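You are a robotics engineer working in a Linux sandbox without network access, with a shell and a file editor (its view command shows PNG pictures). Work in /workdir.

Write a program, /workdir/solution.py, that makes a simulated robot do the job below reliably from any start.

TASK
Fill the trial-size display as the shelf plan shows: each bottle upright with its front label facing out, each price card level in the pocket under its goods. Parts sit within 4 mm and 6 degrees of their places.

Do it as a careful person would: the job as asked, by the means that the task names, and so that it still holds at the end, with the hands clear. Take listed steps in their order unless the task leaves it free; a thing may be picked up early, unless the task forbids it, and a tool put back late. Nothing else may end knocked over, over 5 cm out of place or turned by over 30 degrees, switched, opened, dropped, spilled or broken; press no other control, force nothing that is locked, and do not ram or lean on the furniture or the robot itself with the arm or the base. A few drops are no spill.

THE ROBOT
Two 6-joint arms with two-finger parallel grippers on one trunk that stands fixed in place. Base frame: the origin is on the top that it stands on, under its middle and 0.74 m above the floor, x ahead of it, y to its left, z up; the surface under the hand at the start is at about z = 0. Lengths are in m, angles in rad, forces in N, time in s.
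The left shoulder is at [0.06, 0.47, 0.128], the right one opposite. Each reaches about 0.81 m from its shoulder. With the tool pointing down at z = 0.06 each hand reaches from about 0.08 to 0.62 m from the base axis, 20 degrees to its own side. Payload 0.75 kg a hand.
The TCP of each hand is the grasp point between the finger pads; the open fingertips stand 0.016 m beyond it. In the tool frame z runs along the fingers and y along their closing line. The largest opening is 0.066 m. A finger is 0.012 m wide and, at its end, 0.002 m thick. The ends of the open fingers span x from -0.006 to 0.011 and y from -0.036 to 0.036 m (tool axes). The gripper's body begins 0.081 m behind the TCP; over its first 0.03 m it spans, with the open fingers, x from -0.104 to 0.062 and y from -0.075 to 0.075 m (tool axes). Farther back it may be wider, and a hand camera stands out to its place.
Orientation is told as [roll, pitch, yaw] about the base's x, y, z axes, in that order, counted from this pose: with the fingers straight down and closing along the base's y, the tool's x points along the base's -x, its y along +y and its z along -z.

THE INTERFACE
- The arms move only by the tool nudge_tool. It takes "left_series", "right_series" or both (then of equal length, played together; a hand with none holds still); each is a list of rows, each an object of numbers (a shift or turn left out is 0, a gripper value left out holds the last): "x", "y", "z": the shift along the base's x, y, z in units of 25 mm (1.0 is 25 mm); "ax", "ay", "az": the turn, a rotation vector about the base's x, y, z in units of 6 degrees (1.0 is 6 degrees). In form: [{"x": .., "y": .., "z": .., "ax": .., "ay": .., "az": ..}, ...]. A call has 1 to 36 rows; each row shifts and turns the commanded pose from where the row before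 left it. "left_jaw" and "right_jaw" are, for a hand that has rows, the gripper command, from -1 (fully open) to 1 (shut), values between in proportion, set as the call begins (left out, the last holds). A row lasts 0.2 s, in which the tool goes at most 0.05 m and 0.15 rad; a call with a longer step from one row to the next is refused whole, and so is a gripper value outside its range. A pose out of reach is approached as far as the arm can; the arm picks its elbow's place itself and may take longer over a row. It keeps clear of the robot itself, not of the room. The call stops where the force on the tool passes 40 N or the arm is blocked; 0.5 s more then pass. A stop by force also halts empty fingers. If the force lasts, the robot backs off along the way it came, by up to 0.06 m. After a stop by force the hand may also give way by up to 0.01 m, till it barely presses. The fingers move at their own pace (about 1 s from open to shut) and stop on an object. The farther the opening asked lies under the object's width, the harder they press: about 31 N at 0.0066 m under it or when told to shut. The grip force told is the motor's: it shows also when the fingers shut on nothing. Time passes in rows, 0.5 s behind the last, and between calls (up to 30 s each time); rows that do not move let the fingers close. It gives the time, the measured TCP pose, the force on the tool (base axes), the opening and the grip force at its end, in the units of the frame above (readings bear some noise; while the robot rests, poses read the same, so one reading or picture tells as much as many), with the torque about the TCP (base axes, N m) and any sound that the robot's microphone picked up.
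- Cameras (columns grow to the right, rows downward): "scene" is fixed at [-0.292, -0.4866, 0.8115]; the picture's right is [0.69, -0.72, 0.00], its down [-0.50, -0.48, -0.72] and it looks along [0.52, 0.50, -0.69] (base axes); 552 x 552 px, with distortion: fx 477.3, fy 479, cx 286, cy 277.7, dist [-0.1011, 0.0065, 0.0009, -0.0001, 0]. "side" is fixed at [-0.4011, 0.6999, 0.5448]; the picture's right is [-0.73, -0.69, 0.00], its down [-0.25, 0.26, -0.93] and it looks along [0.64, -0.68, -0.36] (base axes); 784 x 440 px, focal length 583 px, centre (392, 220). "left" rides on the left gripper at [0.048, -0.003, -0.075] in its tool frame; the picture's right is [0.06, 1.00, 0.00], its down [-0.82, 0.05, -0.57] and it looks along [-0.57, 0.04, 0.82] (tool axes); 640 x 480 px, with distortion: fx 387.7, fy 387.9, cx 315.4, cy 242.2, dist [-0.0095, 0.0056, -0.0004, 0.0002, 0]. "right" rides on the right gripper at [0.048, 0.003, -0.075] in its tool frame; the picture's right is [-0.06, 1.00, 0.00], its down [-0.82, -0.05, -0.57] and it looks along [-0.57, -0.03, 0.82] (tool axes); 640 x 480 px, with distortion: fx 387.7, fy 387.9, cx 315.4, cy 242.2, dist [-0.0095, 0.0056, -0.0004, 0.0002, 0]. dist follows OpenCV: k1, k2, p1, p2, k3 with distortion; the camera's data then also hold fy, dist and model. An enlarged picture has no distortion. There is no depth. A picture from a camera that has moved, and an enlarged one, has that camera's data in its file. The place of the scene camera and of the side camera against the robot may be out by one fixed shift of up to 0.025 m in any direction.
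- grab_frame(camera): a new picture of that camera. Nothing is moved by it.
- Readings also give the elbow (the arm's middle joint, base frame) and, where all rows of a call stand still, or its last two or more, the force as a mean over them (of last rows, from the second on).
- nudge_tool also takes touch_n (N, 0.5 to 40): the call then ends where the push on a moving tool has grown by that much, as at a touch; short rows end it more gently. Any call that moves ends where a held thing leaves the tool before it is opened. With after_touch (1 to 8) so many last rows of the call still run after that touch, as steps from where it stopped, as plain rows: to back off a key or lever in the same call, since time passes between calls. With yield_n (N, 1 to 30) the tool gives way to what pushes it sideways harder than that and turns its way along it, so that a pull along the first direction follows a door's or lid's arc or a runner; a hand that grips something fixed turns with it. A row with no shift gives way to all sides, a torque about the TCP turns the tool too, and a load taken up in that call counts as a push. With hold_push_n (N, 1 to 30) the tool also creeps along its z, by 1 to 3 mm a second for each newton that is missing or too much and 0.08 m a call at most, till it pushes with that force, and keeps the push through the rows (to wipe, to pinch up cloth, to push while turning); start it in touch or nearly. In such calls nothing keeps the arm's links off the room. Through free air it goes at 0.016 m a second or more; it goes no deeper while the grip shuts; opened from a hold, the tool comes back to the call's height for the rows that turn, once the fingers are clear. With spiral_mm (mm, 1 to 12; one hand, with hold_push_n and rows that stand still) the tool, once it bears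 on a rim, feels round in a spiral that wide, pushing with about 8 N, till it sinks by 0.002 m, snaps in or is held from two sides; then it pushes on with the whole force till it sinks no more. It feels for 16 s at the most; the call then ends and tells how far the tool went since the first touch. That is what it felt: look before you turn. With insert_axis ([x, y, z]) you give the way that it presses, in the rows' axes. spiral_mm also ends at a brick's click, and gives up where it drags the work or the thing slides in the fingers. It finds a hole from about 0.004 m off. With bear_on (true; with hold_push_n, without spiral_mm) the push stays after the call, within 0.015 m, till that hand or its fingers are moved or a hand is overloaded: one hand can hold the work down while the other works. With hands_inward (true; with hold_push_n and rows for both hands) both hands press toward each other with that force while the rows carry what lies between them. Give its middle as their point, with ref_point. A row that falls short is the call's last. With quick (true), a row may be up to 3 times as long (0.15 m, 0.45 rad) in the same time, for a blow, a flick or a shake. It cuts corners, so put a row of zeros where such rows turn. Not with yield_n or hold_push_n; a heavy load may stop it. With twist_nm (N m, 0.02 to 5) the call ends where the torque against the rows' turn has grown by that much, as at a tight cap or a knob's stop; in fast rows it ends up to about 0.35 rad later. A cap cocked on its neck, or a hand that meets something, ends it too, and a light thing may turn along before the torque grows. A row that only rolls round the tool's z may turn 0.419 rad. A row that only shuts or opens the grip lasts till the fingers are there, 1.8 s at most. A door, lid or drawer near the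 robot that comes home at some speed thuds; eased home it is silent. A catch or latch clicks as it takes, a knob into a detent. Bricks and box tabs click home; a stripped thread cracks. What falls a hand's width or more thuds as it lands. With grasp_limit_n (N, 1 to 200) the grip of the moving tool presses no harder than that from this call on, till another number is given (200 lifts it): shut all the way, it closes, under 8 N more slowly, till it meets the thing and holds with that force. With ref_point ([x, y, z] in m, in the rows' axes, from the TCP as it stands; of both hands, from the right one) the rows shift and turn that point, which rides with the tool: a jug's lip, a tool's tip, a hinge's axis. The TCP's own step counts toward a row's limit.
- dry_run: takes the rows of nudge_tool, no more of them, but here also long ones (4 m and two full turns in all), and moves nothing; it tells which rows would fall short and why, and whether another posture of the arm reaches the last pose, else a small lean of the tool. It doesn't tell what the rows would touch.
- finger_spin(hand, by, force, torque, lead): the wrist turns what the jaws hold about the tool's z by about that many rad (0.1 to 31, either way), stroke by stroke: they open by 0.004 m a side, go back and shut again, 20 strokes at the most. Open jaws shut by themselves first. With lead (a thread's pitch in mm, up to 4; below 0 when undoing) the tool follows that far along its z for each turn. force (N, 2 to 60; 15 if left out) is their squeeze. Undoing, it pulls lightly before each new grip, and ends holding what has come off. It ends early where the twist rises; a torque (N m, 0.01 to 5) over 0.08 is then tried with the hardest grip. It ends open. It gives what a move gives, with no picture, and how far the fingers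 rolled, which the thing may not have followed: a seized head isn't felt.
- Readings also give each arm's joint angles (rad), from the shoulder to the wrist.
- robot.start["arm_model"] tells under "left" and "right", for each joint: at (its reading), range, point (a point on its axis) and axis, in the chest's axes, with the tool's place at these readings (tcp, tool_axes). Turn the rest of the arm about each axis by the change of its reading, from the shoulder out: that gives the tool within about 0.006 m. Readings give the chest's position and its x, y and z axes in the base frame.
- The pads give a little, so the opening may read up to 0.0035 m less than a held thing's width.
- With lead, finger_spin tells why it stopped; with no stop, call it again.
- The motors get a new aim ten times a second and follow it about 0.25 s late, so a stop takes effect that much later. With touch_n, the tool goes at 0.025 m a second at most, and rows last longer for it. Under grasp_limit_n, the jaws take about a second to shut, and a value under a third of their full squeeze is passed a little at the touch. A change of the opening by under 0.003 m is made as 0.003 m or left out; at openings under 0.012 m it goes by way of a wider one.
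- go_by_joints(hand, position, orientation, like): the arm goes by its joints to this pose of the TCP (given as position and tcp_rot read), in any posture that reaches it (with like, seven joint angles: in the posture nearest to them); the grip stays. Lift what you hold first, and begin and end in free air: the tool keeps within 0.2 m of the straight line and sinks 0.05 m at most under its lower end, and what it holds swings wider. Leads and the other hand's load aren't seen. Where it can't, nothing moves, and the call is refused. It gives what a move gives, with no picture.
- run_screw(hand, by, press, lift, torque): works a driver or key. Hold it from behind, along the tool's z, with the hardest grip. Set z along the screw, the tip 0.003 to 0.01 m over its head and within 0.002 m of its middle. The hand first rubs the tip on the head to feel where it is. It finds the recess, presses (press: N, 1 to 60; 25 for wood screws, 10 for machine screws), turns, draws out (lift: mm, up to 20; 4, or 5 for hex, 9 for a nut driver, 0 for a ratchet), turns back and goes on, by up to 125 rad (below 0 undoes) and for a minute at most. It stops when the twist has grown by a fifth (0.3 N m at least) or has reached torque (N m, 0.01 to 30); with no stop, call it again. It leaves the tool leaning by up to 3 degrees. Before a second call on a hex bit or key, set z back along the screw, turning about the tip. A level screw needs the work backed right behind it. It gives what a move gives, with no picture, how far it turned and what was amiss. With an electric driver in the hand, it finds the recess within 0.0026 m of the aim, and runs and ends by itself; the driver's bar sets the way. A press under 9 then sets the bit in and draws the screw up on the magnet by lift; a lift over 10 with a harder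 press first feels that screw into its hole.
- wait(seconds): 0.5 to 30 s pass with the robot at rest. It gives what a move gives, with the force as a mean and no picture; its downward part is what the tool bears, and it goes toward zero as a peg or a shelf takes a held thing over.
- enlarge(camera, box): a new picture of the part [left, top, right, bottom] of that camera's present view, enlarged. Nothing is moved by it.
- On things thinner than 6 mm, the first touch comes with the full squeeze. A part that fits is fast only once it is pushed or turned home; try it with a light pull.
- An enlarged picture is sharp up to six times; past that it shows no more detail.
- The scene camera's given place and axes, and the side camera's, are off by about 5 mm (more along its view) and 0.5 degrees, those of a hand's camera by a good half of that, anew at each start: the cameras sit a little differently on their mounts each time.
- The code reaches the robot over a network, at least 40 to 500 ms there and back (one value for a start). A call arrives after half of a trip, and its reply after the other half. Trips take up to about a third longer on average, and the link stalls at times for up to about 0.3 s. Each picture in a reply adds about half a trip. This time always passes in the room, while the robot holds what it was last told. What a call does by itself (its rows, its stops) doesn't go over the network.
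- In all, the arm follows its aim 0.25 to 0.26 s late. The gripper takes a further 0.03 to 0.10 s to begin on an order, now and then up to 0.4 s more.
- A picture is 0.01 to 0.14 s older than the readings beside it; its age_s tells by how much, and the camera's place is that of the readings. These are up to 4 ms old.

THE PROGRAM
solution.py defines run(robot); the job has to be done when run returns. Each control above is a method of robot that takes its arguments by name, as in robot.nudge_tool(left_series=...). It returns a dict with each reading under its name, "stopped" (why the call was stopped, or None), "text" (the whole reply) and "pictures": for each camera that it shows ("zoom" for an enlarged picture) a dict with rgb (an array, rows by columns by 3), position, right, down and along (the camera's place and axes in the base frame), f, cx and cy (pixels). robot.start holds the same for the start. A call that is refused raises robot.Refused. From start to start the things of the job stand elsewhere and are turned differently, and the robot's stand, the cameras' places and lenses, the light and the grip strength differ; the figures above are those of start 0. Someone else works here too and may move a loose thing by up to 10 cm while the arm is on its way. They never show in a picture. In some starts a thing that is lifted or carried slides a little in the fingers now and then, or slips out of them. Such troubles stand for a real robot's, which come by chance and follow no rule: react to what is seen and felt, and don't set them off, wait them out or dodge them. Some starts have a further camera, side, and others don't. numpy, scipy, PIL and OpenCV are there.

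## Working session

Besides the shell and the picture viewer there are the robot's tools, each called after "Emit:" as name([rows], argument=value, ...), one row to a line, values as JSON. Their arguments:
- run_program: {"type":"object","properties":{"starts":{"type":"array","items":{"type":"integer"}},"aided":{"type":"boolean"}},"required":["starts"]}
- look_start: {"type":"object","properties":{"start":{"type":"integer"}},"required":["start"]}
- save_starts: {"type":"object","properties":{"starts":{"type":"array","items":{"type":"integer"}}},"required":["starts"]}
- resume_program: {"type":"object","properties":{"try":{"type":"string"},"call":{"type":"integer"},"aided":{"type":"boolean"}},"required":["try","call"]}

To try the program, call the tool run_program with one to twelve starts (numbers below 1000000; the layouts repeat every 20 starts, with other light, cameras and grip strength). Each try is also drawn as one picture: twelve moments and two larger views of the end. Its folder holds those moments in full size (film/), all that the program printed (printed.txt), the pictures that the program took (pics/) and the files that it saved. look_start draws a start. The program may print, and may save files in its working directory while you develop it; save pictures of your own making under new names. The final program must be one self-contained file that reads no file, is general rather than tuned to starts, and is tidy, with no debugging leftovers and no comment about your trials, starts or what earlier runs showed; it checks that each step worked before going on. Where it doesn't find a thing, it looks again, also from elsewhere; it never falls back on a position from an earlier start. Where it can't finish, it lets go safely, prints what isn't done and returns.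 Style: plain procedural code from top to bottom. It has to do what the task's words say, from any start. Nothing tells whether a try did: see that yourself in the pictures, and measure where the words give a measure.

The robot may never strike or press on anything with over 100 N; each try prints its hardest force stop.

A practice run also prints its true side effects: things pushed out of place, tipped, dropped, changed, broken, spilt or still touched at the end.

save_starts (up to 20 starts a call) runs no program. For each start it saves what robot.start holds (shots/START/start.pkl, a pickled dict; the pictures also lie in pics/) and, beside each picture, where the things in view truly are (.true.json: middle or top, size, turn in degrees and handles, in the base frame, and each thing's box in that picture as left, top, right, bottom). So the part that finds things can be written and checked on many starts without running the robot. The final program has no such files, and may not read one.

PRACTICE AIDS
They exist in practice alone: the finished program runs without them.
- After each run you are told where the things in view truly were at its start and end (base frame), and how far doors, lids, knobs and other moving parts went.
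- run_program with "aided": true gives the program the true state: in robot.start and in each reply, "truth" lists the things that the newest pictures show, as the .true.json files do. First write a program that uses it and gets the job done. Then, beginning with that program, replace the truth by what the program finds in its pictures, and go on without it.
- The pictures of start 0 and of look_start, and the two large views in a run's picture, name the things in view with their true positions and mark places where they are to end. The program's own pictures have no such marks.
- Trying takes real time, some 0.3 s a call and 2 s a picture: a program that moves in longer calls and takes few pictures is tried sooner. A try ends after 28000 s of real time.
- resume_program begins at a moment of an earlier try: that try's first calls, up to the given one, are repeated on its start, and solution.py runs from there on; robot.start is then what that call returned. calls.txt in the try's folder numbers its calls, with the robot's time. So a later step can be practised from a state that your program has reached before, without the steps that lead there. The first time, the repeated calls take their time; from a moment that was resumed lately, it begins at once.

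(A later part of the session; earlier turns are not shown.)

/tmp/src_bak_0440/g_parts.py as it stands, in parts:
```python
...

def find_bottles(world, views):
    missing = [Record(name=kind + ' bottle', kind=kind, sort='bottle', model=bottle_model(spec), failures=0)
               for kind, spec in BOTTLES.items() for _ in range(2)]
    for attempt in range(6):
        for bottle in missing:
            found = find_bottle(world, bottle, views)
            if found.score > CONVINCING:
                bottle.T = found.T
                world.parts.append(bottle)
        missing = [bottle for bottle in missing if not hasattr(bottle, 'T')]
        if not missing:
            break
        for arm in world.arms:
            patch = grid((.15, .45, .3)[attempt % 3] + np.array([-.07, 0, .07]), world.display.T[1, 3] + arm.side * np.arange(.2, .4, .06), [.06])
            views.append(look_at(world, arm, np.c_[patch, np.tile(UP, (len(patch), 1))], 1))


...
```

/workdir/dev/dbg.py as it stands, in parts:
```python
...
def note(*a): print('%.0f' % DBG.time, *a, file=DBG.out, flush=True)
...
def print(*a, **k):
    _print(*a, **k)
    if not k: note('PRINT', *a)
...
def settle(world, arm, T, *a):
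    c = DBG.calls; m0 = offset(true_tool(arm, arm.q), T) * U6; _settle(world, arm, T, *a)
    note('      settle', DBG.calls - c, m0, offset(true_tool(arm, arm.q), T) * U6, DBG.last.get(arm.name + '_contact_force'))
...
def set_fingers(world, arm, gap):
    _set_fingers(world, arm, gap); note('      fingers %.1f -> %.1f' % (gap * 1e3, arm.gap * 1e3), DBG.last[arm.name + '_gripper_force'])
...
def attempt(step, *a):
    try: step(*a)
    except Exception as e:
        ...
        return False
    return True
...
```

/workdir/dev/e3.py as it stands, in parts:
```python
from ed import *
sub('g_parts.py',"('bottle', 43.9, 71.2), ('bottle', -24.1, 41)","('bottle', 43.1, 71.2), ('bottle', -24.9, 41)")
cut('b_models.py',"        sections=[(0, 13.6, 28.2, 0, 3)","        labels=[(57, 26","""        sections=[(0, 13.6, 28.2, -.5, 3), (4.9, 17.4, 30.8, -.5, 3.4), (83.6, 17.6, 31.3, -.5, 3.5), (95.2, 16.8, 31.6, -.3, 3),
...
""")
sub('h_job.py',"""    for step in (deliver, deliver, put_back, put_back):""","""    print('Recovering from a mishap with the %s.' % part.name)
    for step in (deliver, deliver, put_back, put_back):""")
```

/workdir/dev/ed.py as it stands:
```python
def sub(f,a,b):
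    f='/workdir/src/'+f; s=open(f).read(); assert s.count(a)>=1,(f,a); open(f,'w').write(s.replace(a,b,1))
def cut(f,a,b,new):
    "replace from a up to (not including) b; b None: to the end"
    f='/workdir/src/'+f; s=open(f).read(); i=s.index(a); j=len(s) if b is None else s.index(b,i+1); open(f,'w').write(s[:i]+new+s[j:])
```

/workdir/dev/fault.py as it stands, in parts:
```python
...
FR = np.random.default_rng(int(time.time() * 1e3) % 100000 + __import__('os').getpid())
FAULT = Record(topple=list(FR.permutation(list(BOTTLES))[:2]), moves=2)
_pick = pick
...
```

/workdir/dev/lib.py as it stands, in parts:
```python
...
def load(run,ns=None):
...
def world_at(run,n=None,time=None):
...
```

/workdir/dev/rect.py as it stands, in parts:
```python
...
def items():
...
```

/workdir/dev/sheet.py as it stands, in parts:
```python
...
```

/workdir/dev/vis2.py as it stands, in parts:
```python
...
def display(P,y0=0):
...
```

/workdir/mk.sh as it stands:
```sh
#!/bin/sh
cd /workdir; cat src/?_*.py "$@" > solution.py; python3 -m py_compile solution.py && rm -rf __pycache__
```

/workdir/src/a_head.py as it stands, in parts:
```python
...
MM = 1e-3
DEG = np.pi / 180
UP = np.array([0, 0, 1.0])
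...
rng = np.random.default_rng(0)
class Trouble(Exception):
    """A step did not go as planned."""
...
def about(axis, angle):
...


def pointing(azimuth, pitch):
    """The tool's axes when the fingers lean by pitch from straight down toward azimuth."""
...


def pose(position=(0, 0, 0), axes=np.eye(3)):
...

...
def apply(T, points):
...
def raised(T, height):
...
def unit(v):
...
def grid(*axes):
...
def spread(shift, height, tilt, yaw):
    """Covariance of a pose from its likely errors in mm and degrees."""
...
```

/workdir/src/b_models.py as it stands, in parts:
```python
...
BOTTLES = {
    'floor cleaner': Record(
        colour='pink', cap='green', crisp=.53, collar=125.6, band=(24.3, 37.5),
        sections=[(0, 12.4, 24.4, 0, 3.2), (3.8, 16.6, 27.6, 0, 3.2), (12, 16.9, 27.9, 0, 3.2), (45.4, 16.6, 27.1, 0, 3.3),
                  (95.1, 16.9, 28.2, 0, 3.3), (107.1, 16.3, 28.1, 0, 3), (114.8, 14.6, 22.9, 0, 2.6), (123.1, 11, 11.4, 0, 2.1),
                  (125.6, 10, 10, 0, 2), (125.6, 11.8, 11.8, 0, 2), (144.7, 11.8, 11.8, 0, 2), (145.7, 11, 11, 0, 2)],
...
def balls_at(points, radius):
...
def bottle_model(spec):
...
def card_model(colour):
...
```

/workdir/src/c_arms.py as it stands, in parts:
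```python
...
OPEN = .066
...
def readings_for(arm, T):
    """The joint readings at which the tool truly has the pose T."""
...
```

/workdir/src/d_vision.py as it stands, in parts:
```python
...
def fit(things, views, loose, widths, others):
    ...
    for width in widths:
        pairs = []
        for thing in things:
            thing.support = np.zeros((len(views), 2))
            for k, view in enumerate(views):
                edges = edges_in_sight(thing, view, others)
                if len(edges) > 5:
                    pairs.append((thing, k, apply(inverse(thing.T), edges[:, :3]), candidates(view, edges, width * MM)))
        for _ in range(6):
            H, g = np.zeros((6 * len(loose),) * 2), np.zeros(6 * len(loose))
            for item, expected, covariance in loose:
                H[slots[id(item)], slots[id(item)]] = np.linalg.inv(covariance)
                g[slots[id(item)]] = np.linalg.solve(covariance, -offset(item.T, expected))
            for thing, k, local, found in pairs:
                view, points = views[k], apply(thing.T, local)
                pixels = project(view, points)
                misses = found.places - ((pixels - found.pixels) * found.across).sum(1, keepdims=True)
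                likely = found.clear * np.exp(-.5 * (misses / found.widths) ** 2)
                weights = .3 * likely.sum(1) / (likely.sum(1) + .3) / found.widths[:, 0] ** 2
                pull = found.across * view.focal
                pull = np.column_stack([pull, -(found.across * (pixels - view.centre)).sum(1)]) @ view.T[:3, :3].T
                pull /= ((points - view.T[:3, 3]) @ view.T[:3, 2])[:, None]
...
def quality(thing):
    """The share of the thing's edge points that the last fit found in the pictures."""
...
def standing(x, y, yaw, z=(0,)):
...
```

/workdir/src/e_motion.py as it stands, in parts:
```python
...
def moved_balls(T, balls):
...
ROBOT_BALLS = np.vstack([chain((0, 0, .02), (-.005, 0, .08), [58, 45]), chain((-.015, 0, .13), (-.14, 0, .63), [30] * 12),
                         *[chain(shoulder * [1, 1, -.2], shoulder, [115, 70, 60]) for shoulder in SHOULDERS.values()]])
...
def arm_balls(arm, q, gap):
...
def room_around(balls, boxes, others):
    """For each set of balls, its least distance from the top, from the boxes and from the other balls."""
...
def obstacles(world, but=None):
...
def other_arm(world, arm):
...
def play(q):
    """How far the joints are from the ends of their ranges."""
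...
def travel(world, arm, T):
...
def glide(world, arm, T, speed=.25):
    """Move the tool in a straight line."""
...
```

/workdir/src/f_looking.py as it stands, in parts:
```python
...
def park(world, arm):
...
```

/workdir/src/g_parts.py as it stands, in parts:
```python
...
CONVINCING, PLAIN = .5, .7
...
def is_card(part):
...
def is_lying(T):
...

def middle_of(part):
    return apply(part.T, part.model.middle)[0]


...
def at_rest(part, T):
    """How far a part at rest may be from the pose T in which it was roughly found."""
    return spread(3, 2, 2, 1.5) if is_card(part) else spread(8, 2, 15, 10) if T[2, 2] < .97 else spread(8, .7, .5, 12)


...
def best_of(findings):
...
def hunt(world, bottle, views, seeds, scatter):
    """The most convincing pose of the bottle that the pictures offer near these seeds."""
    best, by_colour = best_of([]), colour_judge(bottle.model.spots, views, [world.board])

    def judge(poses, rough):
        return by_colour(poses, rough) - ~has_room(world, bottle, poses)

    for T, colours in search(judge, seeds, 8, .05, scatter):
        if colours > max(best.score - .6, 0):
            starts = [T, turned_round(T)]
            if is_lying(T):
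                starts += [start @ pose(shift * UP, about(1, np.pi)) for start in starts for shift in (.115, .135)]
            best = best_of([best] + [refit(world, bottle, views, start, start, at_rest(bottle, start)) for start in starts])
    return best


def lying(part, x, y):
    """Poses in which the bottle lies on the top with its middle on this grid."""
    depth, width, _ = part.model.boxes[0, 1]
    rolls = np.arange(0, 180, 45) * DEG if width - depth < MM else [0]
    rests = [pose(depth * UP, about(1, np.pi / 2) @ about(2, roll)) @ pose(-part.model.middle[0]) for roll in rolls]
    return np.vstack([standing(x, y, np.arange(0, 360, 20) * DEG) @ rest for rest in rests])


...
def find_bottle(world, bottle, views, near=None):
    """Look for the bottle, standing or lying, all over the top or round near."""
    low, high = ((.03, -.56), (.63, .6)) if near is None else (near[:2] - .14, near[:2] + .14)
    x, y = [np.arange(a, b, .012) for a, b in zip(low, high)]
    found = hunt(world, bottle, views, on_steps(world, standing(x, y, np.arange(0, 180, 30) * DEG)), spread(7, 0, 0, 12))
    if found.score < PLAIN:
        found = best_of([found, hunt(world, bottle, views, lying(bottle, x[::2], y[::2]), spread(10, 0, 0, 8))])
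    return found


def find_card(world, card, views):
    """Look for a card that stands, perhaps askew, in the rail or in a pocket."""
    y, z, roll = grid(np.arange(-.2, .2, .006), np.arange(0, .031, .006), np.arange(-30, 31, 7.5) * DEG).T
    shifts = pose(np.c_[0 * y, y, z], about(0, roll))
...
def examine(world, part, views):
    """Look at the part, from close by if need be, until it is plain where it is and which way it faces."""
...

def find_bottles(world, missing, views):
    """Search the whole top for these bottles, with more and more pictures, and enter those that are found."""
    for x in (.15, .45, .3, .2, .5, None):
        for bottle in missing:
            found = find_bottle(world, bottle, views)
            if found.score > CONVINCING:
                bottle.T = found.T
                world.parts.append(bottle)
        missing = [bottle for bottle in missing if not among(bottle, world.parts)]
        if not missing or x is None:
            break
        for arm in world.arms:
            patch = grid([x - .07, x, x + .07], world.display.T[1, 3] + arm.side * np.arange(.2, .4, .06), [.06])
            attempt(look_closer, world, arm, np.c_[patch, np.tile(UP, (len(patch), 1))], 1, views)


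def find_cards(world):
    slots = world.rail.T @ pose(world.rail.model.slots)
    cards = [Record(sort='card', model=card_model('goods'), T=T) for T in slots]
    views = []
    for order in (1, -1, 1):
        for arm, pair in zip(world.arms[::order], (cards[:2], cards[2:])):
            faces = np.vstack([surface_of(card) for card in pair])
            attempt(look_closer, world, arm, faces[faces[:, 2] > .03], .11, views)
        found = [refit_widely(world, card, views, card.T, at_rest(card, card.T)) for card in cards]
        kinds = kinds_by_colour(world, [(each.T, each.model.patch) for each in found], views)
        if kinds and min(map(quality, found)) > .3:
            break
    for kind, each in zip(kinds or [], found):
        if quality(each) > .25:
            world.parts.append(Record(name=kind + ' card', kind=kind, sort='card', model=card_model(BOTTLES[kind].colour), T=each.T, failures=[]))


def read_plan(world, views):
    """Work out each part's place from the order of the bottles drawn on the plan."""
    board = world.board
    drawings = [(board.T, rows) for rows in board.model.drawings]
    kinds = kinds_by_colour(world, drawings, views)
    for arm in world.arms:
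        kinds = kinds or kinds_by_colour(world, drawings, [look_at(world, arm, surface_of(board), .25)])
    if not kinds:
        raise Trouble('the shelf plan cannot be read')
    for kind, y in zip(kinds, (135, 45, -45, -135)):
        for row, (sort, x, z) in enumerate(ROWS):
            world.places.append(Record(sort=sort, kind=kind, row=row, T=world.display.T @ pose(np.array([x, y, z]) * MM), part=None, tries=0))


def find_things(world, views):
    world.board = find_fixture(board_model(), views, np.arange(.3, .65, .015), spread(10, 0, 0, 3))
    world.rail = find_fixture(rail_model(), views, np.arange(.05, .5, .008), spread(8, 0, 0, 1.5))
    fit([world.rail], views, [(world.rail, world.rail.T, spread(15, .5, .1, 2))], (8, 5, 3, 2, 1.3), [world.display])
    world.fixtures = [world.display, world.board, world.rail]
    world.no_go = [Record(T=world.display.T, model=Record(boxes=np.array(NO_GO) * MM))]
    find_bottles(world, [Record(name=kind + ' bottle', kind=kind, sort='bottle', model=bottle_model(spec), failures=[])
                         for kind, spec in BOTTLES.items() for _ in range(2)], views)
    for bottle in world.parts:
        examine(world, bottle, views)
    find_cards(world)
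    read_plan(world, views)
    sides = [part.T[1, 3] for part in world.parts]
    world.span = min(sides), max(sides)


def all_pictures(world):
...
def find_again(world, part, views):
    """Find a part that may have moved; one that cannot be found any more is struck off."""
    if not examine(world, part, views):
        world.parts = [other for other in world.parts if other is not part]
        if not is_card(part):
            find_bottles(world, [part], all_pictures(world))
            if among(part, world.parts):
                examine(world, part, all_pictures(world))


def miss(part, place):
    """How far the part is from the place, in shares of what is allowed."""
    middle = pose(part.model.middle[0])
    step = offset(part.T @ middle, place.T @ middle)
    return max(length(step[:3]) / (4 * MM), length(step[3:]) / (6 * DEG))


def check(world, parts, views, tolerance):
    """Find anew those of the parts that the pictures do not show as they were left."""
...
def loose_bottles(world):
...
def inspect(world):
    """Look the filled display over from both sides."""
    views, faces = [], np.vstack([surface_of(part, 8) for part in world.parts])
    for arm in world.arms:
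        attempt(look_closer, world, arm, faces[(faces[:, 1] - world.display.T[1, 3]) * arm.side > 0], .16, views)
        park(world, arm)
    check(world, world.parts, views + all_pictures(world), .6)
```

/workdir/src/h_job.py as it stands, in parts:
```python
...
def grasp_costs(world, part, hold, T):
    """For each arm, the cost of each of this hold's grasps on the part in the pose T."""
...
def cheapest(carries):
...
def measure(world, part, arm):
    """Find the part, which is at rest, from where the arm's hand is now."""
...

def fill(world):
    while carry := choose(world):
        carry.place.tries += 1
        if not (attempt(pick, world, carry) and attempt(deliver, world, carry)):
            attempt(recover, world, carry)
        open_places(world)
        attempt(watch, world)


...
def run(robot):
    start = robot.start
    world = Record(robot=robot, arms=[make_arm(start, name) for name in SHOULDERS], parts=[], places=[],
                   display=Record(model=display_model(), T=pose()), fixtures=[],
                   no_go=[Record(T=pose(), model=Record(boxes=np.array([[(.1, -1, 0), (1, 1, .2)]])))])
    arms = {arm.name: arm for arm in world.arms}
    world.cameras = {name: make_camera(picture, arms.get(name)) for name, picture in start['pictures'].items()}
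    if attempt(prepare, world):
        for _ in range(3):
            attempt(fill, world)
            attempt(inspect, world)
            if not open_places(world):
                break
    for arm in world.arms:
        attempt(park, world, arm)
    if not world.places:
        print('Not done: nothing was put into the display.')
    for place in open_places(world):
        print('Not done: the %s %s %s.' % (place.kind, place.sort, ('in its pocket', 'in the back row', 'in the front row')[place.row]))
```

```bash
cd /workdir; for f in $(grep -l "not in the fingers\|left the tool\|leaves the tool\|slipped\|SOUND" runs/0*/log.txt); do echo "== $f"; grep -A7 "STOP.*\(held\|slip\|tool\)\|not in the fingers" $f | grep -v "settle\|fingers [0-9]\|PRINT Recov" | sed 's/ sd \[[^]]*\]//; s/cleaner //; s/  */ /g; s/\[ /[/g' | cut -c1-170 | grep "STOP\|PRINT\|locate" | head -12; done
```

```text
== runs/013_start1/log.txt
616 STOP call 299 stopped in row 8 (right hand): the force on the tool passed its limit at 42 N (the readings are from after the stop); the commanded pose is now the meas
616 PRINT the right arm stopped: stopped in row 8 (right hand): the force on the tool passed its limit at 42 N (the readings are from after the stop); the commanded pose 
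678 STOP call 334 stopped in row 7 (right hand): the force on the tool passed its limit at 42 N (the readings are from after the stop); the commanded pose is now the meas
678 PRINT the right arm stopped: stopped in row 7 (right hand): the force on the tool passed its limit at 42 N (the readings are from after the stop); the commanded pose 
763 STOP call 384 stopped in row 7 (right hand): the force on the tool passed its limit at 42 N (the readings are from after the stop); the commanded pose is now the meas
763 PRINT the right arm stopped: stopped in row 7 (right hand): the force on the tool passed its limit at 42 N (the readings are from after the stop); the commanded pose 
784 locate toilet card im136-139 score 0.22 q 0.29 col -0.14 front 0.0 at [188.9 -157.7 19. ] 1 tilt 4 | err [-36.3 -1.9 42.4] yaw 2 truetilt 96 moved [-4.6 -1.8 -2.3 0. 
802 locate toilet card im136-140 score 0.12 q 0.29 col -0.33 front 0.0 at [188.2 -158.3 27.9] 0 tilt 3 | err [-37.4 -2. 51.4] yaw 1 truetilt 96 moved [-5.4 -2.5 6.6 -1.3 
826 locate toilet card im136-141 score 0.11 q 0.25 col -0.28 front 0.0 at [192.3 -159.5 28.3] 2 tilt 8 | err [-37.9 -3.8 51.5] yaw 3 truetilt 96 moved [-1.2 -3.7 7. -0.1 
843 locate toilet card im136-142 score 0.10 q 0.27 col -0.33 front 0.0 at [192.7 -161.8 26.5] 2 tilt 2 | err [-34.7 -5.7 50. ] yaw 2 truetilt 96 moved [-0.8 -6. 5.2 -0.8 
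3664 STOP call 1766 stopped in row 9 (right hand): the held thing left the tool; the commanded pose is now the measured one [('left_contact_force', [-0.7, -0.2, 0.3]), ('
3664 PRINT the right arm stopped: stopped in row 9 (right hand): the held thing left the tool; the commanded pose is now the measured one
== runs/013_start5/log.txt
2450 STOP call 835 stopped in row 9 (left hand): the held thing left the tool; the commanded pose is now the measured one [('left_contact_force', [2.1, -0.6, 0.9]), ('lef
2450 PRINT the left arm stopped: stopped in row 9 (left hand): the held thing left the tool; the commanded pose is now the measured one
2463 locate floor bottle im301-304 score 0.84 q 0.63 col 0.45 front 0.2 at [380.9 429.2 0.1] -20 tilt 0 | err [0.3 1.5 0.9] yaw -0 truetilt 0 moved [-2.6 0.5 -29. -0. 0.4
2470 locate floor bottle im301-305 score 0.90 q 0.60 col 0.51 front 0.8 at [381. 429.2 -0.1] -20 tilt 1 | err [0.1 1.6 0.7] yaw 0 truetilt 0 moved [0. -0. -0.2 -0.2 -0.2 
== runs/019_start112/log.txt
1449 STOP call 893 stopped in row 8 (left hand): the held thing left the tool; the commanded pose is now the measured one [('left_contact_force', [-1.5, 0.9, 0.7]), ('lef
1449 PRINT pick: the left arm stopped: stopped in row 8 (left hand): the held thing left the tool; the commanded pose is now th
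1465 locate bathroom bottle im312-315 score 0.76 q 0.61 col 0.36 front 0.5 at [440. 390. -0.1] -51 tilt 0 | err [0.1 1.8 0.9] yaw 0 truetilt 0 moved [-5.4 2.5 -27.5 0. 0.
1497 STOP call 925 stopped in row 9 (left hand): the held thing left the tool; the commanded pose is now the measured one [('left_contact_force', [0.1, 0.7, 0.5]), ('left
1497 PRINT pick: the left arm stopped: stopped in row 9 (left hand): the held thing left the tool; the commanded pose is now th
1512 locate bathroom bottle im323-326 score 0.76 q 0.62 col 0.35 front 0.4 at [437.9 389.6 -0.2] -52 tilt 0 | err [-0.2 1.3 0.8] yaw -1 truetilt 0 moved [-3.1 2.4 -26.7 0
== runs/022_start147/log.txt
873 STOP call 488 stopped in row 5 (left hand): the held thing left the tool; the commanded pose is now the measured one [('left_contact_force', [-0.7, 1.6, -0.2]), ('lef
873 PRINT deliver: the left arm stopped: stopped in row 5 (left hand): the held thing left the tool; the commanded pose is now th
891 locate toilet bottle im172-175 score 0.84 q 0.50 col 0.47 front 0.9 at [353.4 387.8 18. ] 20 tilt 90 | err [1.1 0. 1.4] yaw -1 truetilt 91 moved [91.6 50.3 -164.8 -12
1409 STOP call 794 stopped in row 7 (right hand): the held thing left the tool; the commanded pose is now the measured one [('left_contact_force', [0.2, 0.7, -1.3]), ('le
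1409 PRINT pick: the right arm stopped: stopped in row 7 (right hand): the held thing left the tool; the commanded pose is now 
1426 locate disinfectant bottle im278-281 score 0.92 q 0.77 col 0.68 front 0.8 at [444.6 -235.2 -0.1] -104 tilt 0 | err [-0.5 -0.5 0.8] yaw 1 truetilt 0 moved [-0.5 -1.9 
```

```bash
cd /workdir/dev; python3 - <<'E'
from ed import *
sub('g_parts.py',"start, start, at_rest(bottle, start)) for start in starts])","start, start, at_rest(bottle, start) + scatter) for start in starts])")
sub('g_parts.py','''    """Look for the bottle, standing or lying, all over the top or round near."""''','''    """Look for the bottle, standing, lying or leaning on something, all over the top or round near."""''')
sub('g_parts.py',"""spread(10, 0, 0, 8))])
    return found
""","""spread(10, 0, 0, 8))])
    if 0 < found.score < CONVINCING + .1:
        middles = apply(found.T, bottle.model.middle) + rng.normal(0, .02, (20000, 3))
        seeds = pose(middles, Rotation.from_quat(rng.normal(size=(20000, 4))).as_matrix()) @ pose(-bottle.model.middle[0])
        found = best_of([found, hunt(world, bottle, views, seeds, spread(7, 7, 8, 8))])
    return found
""")
cut('g_parts.py',"def find_bottles(","def find_cards(",'''def new_part(kind, sort, T):
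    model = bottle_model(BOTTLES[kind]) if sort == 'bottle' else card_model(BOTTLES[kind].colour)
    return Record(name=kind + ' ' + sort, kind=kind, sort=sort, model=model, T=T, failures=[])


def lacking(world, kind):
    return sum((part.kind, part.sort) == (kind, 'bottle') for part in world.parts) < 2


def find_bottles(world, views):
    """Search the whole top, with more and more pictures, until two bottles of each kind are known."""
    known = len(world.parts)
    for x in (.15, .45, .3, .2, .5, None):
        for kind in BOTTLES:
            while lacking(world, kind) and (found := find_bottle(world, new_part(kind, 'bottle', None), views)).score > CONVINCING:
                world.parts.append(new_part(kind, 'bottle', found.T))
        if x is None or not any(lacking(world, kind) for kind in BOTTLES):
            break
        for arm in world.arms:
            patch = grid([x - .07, x, x + .07], world.display.T[1, 3] + arm.side * np.arange(.2, .4, .06), [.06])
            attempt(look_closer, world, arm, np.c_[patch, np.tile(UP, (len(patch), 1))], 1, views)
    for bottle in world.parts[known:]:
        examine(world, bottle, views)


''')
cut('g_parts.py',"    for kind, each in zip(kinds or [], found):","def read_plan","""    world.parts += [new_part(kind, 'card', each.T) for kind, each in zip(kinds or [], found) if quality(each) > .25]


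""")
cut('g_parts.py',"    find_bottles(world, [Record(name","    find_cards(world)","    find_bottles(world, views)\n")
cut('g_parts.py',"        if not is_card(part):\n            find_bottles","def miss(","""        if not is_card(part):
            find_bottles(world, all_pictures(world))


""")
sub('g_parts.py',"""    check(world, world.parts, views + all_pictures(world), .6)""","""    views += all_pictures(world)
    find_bottles(world, views)
    check(world, world.parts, views, .6)""")
E
cat s1.py; cat > s2.py <<'E'
from lib import *
import time
run,kind,a,b=sys.argv[1:5]; a,b=int(a),int(b); near=np.array(eval(sys.argv[5])) if len(sys.argv)>5 else None
L=pickle.load(open(f'/workdir/runs/{run}/log.pkl','rb')); V=load(run,range(a,b+1)); w=world_at(run,n=b)
for n,v in V.items(): v.T=L[n-1]['T1']; v.covariance=L[n-1]['cov1']
kind=[k for k in BOTTLES if kind in k][0]
w.parts=[p for p in w.parts if not(p.kind==kind and p.sort=='bottle' and p.T[2,3]<.035)]
print({(tuple(t['centre']),t['tilt']) for v in V.values() for t in v.truth if kind in t['name'] and 'bottle' in t['name']})
for k in range(4):
    p=new_part(kind,'bottle',None); t=time.time(); f=find_bottle(w,p,list(V.values()),near); print('%.2f'%f.score,middle_of(f)*1e3,f.T[:3,2],'%.1f'%f.front,'%.1fs'%(time.time()-t))
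E
python3 s2.py 022_start138 bath 322 325 "(.24,-.06,0)"; python3 s2.py 022_start138 bath 330 333; python3 s2.py 022_start138 bath 410 421
```

```text
# first-pass bottle search on recorded surveys
import lib
from lib import *
import time
def survey_of(run):
    L=pickle.load(open(f'/workdir/runs/{run}/log.pkl','rb')); n=8 if any(d['name']=='side' for d in L[:4]) else 7
    V=load(run,range(1,n+1)); w=world_at(run,n=[d['n'] for d in L if len(d['fixtures'])==3][0]); w.parts=[]
    for d in L[:n]: V[d['n']].T=d['T1']; V[d['n']].covariance=d['cov1']
    if run[:3]=='019':
        for v in V.values():
            if search_camera(v,w.display,[])>.42: v.covariance=v.covariance+spread(.5,.5,.05,.05)
            else: v.covariance=spread(100,100,1,1)
    ts={(t['name'],tuple(np.round(t['centre'],2))):t for d in L[:n] for t in d['truth']}
    y0=np.median([t['centre'][1]-dy for t in ts.values() for k,dy in (('disinfectant price',.138),('bathroom cleaner price',.046),('floor cleaner price',-.046),('toilet cleaner price',-.138)) if k in t['name']])
    F=w.display.T@pose((-.3534,-y0,0))
    truth=[(kind_of(t['name']),apply(F,np.array([t['centre']]))[0]) for t in ts.values() if 'trial' in t['name'] and 'bottle' in t['name']]
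    return w,[v for v in V.values() if v.covariance[0,0]<.05**2],truth
if __name__=='__main__':
    for run in sys.argv[1:]:
        w,views,truth=survey_of(run); out=[]; t0=time.time()
        for k in BOTTLES:
            for _ in range(2):
                p=Record(sort='bottle',kind=k,model=MODELS['bottle',k]); f=find_bottle(w,p,views)
                if f.score>CONVINCING: p.T=f.T; w.parts.append(p)
                e=min(length(middle_of(f)-c) for kk,c in truth if kk==k) if f.score else 9
                out.append('%s %.2f%s'%(k[:2],f.score,'' if e<.01 else ' WRONG'))
        print(run,len(views),' '.join(out),'%.0fs'%(time.time()-t0),flush=True)
{((0.397, -0.056, 0.145), 0), ((0.267, -0.052, 0.075), 24)}
0.88 [266.39 -56.46  74.02] [0.35 0.22 0.91] 0.9 5.9s
0.88 [266.39 -56.47  74.06] [0.35 0.22 0.91] 0.9 6.5s
0.88 [266.38 -56.54  74.05] [0.35 0.22 0.91] 0.9 5.5s
0.88 [266.38 -56.49  74.07] [0.35 0.22 0.91] 0.9 5.8s
{((0.397, -0.056, 0.145), 0), ((0.267, -0.052, 0.075), 24)}
0.93 [266.47 -55.94  73.98] [0.35 0.21 0.91] 1.3 5.1s
0.93 [266.47 -55.94  73.98] [0.35 0.21 0.91] 1.3 5.3s
0.93 [266.47 -55.94  73.96] [0.35 0.21 0.91] 1.3 5.2s
0.93 [266.47 -55.95  73.98] [0.35 0.21 0.91] 1.3 5.9s
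{((0.397, -0.056, 0.145), 0), ((0.238, -0.014, 0.025), 90)}
0.97 [237.43 -18.66  24.45] [ 0.08  1.   -0.01] 6.6 22.6s
0.82 [235.45 -44.38  24.82] [-0.08 -1.    0.02] 4.7 7.1s
0.82 [235.44 -44.38  24.82] [-0.08 -1.    0.02] 4.7 8.6s
0.82 [235.44 -44.38  24.83] [-0.08 -1.    0.02] 4.7 7.0s
```

```bash
cd /workdir/dev; cat >> s2.py <<'E'
if len(sys.argv)>6:
    _r=refit
    def refit(*a):
        f=_r(*a); print('  ',apply(a[3],f.model.middle)[0]*1e3,a[3][:3,2],a[3][2,0].round(2),'->','%.2f q%.2f'%(f.score,quality(f)),middle_of(f)*1e3,f.T[:3,2],f.T[2,0].round(2),'%.1f'%f.front); return f
    import lib; lib.refit=refit; find_bottle(w,p,list(V.values()),near)
E
sed -i 's/^for k in range(4)/for k in range(1 if len(sys.argv)>6 else 4)/' s2.py; python3 s2.py 022_start138 bath 410 421 "(.24,-.06,0)" v | awk '/-> 0.[4-9]/ || NR<3' | head -40
```

```text
{((0.397, -0.056, 0.145), 0), ((0.238, -0.014, 0.025), 90)}
0.77 [235.39 -44.45  23.87] [-0.08 -1.   -0.01] 4.8 5.5s
   [222.73 -15.68  17.2 ] [-0.13  0.99  0.  ] 1.0 -> 0.54 q0.31 [225.7  -16.16  27.28] [-0.14  0.99  0.05] 0.63 7.2
   [226.62 -46.33  17.2 ] [ 0.13 -0.99 -0.  ] 1.0 -> 0.82 q0.53 [235.45 -44.39  24.82] [-0.08 -1.    0.02] 0.37 4.7
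   [224.1  -26.49  17.2 ] [ 0.13 -0.99 -0.  ] 1.0 -> 0.61 q0.37 [234.33 -43.66  23.97] [-0.02 -1.    0.07] 0.5 5.5
   [226.62 -46.33  17.2 ] [ 0.13 -0.99 -0.  ] -1.0 -> 0.47 q0.42 [235.58 -44.05  24.59] [-0.06 -1.    0.05] -0.33 -4.6
```

```bash
cd /workdir/dev; python3 - <<'E'
from ed import *
cut('g_parts.py',"    rolls = np.arange(0, 180, 45) * DEG if width","    return np.vstack([standing(x, y, np.arange(0, 360, 20)","""    rests = [pose(np.hypot(depth * np.cos(roll), width * np.sin(roll)) * UP, about(1, np.pi / 2) @ about(2, roll)) @ pose(-part.model.middle[0])
             for roll in np.arange(0, 180, 45 if width == depth else 90) * DEG]
""")
E
python3 s2.py 022_start138 bath 410 421 "(.24,-.06,0)" ; python3 s2.py 022_start138 floor 94 97 "(.36,.33,0)"; python3 s2.py 022_start142 toilet 131 134 "(.36,-.26,0)"; python3 s2.py 022_start147 toilet 172 175 "(.26,.34,0)"
```

```text
{((0.397, -0.056, 0.145), 0), ((0.238, -0.014, 0.025), 90)}
0.97 [237.44 -18.66  24.44] [ 0.08  1.   -0.01] 6.6 5.6s
0.97 [237.44 -18.66  24.44] [ 0.08  1.   -0.01] 6.6 5.4s
0.97 [237.44 -18.66  24.44] [ 0.08  1.   -0.01] 6.6 5.6s
0.97 [237.44 -18.66  24.44] [ 0.08  1.   -0.01] 6.6 5.4s
{((0.103, -0.191, 0.073), 0), ((0.429, 0.331, 0.016), 90)}
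0.90 [428.76 327.26  15.36] [ 1.   -0.07  0.  ] 2.1 1.3s
0.90 [428.76 327.26  15.36] [ 1.   -0.07  0.  ] 2.1 1.2s
0.90 [428.76 327.26  15.36] [ 1.   -0.07  0.  ] 2.1 1.2s
0.90 [428.76 327.26  15.36] [ 1.   -0.07  0.  ] 2.1 1.2s
{((0.37, -0.303, 0.017), 91), ((0.28, 0.309, 0.075), 0)}
0.77 [ 377.41 -313.23   17.55] [ 0.57 -0.82 -0.01] 1.6 3.0s
0.77 [ 377.36 -313.21   17.55] [ 0.57 -0.82 -0.01] 1.6 3.7s
0.77 [ 377.41 -313.23   17.55] [ 0.57 -0.82 -0.01] 1.6 3.6s
0.77 [ 377.41 -313.23   17.55] [ 0.57 -0.82 -0.01] 1.6 3.5s
{((0.374, -0.206, 0.075), 0), ((0.43, 0.421, 0.017), 91)}
0.80 [424.27 413.11  17.08] [ 0.94  0.34 -0.01] 0.9 2.1s
0.80 [424.26 413.15  17.1 ] [ 0.94  0.34 -0.01] 0.9 2.2s
0.80 [424.25 413.14  17.11] [ 0.94  0.34 -0.01] 0.9 2.2s
0.80 [424.25 413.16  17.09] [ 0.94  0.34 -0.01] 0.9 2.7s
```

```bash
cd /workdir/dev; cat > p1.py <<'E'
from lib import *
for run,n,kind in (('022_start138',420,'floor'),('022_start142',395,'toilet'),('022_start138',420,'bath')):
    w=world_at(run,n=n)
    if kind=='bath':
        p=new_part('bathroom cleaner','bottle',pose((.2374,-.0187,.0245),about(2,85*DEG)@about(1,np.pi/2)@about(2,np.pi/2))@pose((0,0,-.073))); w.parts.append(p)
    p=[p for p in w.parts if kind in p.name and is_lying(p.T)][0]
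    print(run,p.name,middle_of(p),p.T[:3,2])
    for h in p.model.holds_lying:
        c=grasp_costs(w,p,h,p.T); print(h.thickness,[(np.isfinite(x).sum(),x.min()) for x in c])
E
python3 p1.py
```

```text
022_start138 floor cleaner bottle [0.43 0.33 0.02] [ 1.   -0.07 -0.  ]
0.023600000000000003 [(np.int64(0), np.float64(inf)), (np.int64(0), np.float64(inf))]
0.055643058350100603 [(np.int64(0), np.float64(inf)), (np.int64(0), np.float64(inf))]
022_start142 toilet cleaner bottle [ 0.38 -0.31  0.02] [ 0.57 -0.82 -0.01]
0.0222 [(np.int64(0), np.float64(inf)), (np.int64(0), np.float64(inf))]
022_start138 bathroom cleaner bottle [ 0.24 -0.02  0.02] [0.09 1.   0.  ]
0.024 [(np.int64(0), np.float64(inf)), (np.int64(0), np.float64(inf))]
0.0449504347826087 [(np.int64(0), np.float64(inf)), (np.int64(0), np.float64(inf))]
```

```bash
cd /workdir/dev; python3 - <<'E'
from ed import *
sub('h_job.py',"def fill(world):",'''def plan_shove(world, part, arm, count=6000):
    """The stroke of the shut fingers that gives a fallen bottle most room round its cap: (cost, arm, start, end)."""
    spots = np.c_[middle_of(part)[:2] + rng.uniform(-.1, .1, (count, 2)), np.full(count, 26 * MM)]
    ways = unit((apply(part.T, np.outer(rng.uniform(.04, .09, count), UP)) - spots) * [1, 1, 0])
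    starts = pose(spots, pointing(rng.uniform(0, 2 * np.pi, count), rng.uniform(0, .6, count)))

    def room(tools, but=None):
        q = readings_for(arm, tools)
        return np.where(play(q) > .05, room_around(arm_balls(arm, q, 0), obstacles(world, but), ROBOT_BALLS), -1)

    possible = room(pose(.02 * ways) @ starts) < 0
    for share in (0, .5, 1):
        moved = pose(share * .055 * ways + 15 * MM * UP) @ part.T
        possible &= (room(raised(starts, share * .05)) > 4 * MM) & (room(pose(share * .07 * ways) @ starts, part) > 4 * MM)
        possible &= room_around(moved_balls(moved, part.model.balls), obstacles(world, part), ROBOT_BALLS) > share * 3 * MM
    over_cap = moved_balls(raised(moved, .1), balls_at([(0, 0, 135)], 0))
    costs = np.where(possible, -room_around(over_cap, obstacles(world, part), ROBOT_BALLS), np.inf)
    best = costs.argmin()
    return Record(cost=costs[best], arm=arm, start=starts[best], end=pose(.07 * ways[best]) @ starts[best])


def shove(world, part):
    """Push a fallen bottle, which the fingers cannot get round, toward open space."""
    stroke = cheapest([plan_shove(world, part, arm) for arm in world.arms])
    if not np.isfinite(stroke.cost):
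        raise Trouble('the fallen %s is out of reach' % part.name)
    arm = stroke.arm
    park(world, other_arm(world, arm))
    travel(world, arm, raised(stroke.start, .12))
    measure(world, part, arm)
    set_fingers(world, arm, 0)
    settle(world, arm, raised(stroke.start, .05), 2 * MM)
    settle(world, arm, stroke.start, 2 * MM)
    glide(world, arm, stroke.end, .12)
    glide(world, arm, raised(stroke.end, .05))
    set_fingers(world, arm, OPEN)


def fill(world):''')
E
cat > p2.py <<'E'
from lib import *
import time
for run,n,kind in (('022_start138',420,'floor'),('022_start142',395,'toilet'),('022_start138',420,'bath')):
    w=world_at(run,n=n)
    if kind=='bath':
        p=new_part('bathroom cleaner','bottle',pose((.2374,-.0187,.0245),about(2,85*DEG)@about(1,np.pi/2)@about(2,np.pi/2))@pose((0,0,-.073))); w.parts.append(p)
    p=[p for p in w.parts if kind in p.name and is_lying(p.T)][0]
    for k in range(4):
        t=time.time(); s=cheapest([plan_shove(w,p,a) for a in w.arms])
        print(run,p.name,middle_of(p),'cost %.3f'%s.cost,s.arm.name,s.start[:3,3],(s.end-s.start)[:2,3]*1e3,s.start[:3,2],'%.1fs'%(time.time()-t))
        if not np.isfinite(s.cost): break
        p.T=pose((s.end-s.start)[:3,3]*.8)@p.T
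        c=min(x.min() for h in p.model.holds_lying for x in grasp_costs(w,p,h,p.T)); print('   grasp',c)
        if np.isfinite(c): break
E
python3 p2.py
```

```text
022_start138 floor cleaner bottle [0.43 0.33 0.02] cost -0.106 left [0.43 0.27 0.03] [-20.35  66.98] [ 0.3  -0.31 -0.9 ] 1.7s
   grasp 1.0623623449357151
022_start142 toilet cleaner bottle [ 0.38 -0.31  0.02] cost -0.081 right [ 0.34 -0.36  0.03] [21.28 66.69] [-0.04 -0.15 -0.99] 2.3s
   grasp 1.4423118549298073
022_start138 bathroom cleaner bottle [ 0.24 -0.02  0.02] cost -0.072 left [0.24 0.07 0.03] [ -2.18 -69.97] [ 0.37 -0.3  -0.88] 2.5s
   grasp inf
022_start138 bathroom cleaner bottle [ 0.24 -0.07  0.02] cost -0.093 left [0.26 0.02 0.03] [-14.53 -68.48] [ 0.48 -0.24 -0.84] 2.4s
   grasp 2.0342357071161445
```

```bash
cd /workdir/dev; python3 - <<'E'
from ed import *
cut('h_job.py',"    travel(world, arm, raised(stroke.start, .12))","def fill(world):","""    set_fingers(world, arm, 0)
    travel(world, arm, raised(stroke.start, .05))
    settle(world, arm, raised(stroke.start, .05), 2 * MM)
    measure(world, part, arm)
    settle(world, arm, stroke.start, 2 * MM)
    glide(world, arm, stroke.end, .12)
    glide(world, arm, raised(stroke.end, .05))
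    measure(world, part, arm)
    park(world, arm)
    set_fingers(world, arm, OPEN)


""")
sub('h_job.py',": (cost, arm, start, end).",".")
sub('h_job.py',"""        for _ in range(3):
            attempt(fill, world)
""","""        for _ in range(6):
            attempt(fill, world)
            for part in loose_bottles(world):
                if not is_upright(part.T):
                    attempt(shove, world, part)
""")
sub('g_parts.py',"def middle_of(part):","def is_upright(T):\n    return T[2, 2] > .97\n\n\ndef middle_of(part):")
sub('g_parts.py',"spread(8, 2, 15, 10) if T[2, 2] < .97 else spread(8, .7, .5, 12)","spread(8, .7, .5, 12) if is_upright(T) else spread(8, 2, 15, 10)")
E
cat >> dbg.py <<'E'
_shove = shove
def shove(world, part):
    note('SHOVE', part.name, middle_of(part) * 1e3); _shove(world, part); note('SHOVED', middle_of(part) * 1e3)
E
sed -i 's/FAULT = Record(topple=list(FR.permutation(list(BOTTLES))\[:2\]), moves=2)/FAULT = Record(topple=list(FR.permutation(list(BOTTLES))[:2]), moves=0)/' fault.py
cd ..; ./mk.sh dev/dbg.py dev/fault.py; df -h /workdir | tail -1
```

```text
/dev/vda        252G  5.1G   77G   7% /
```

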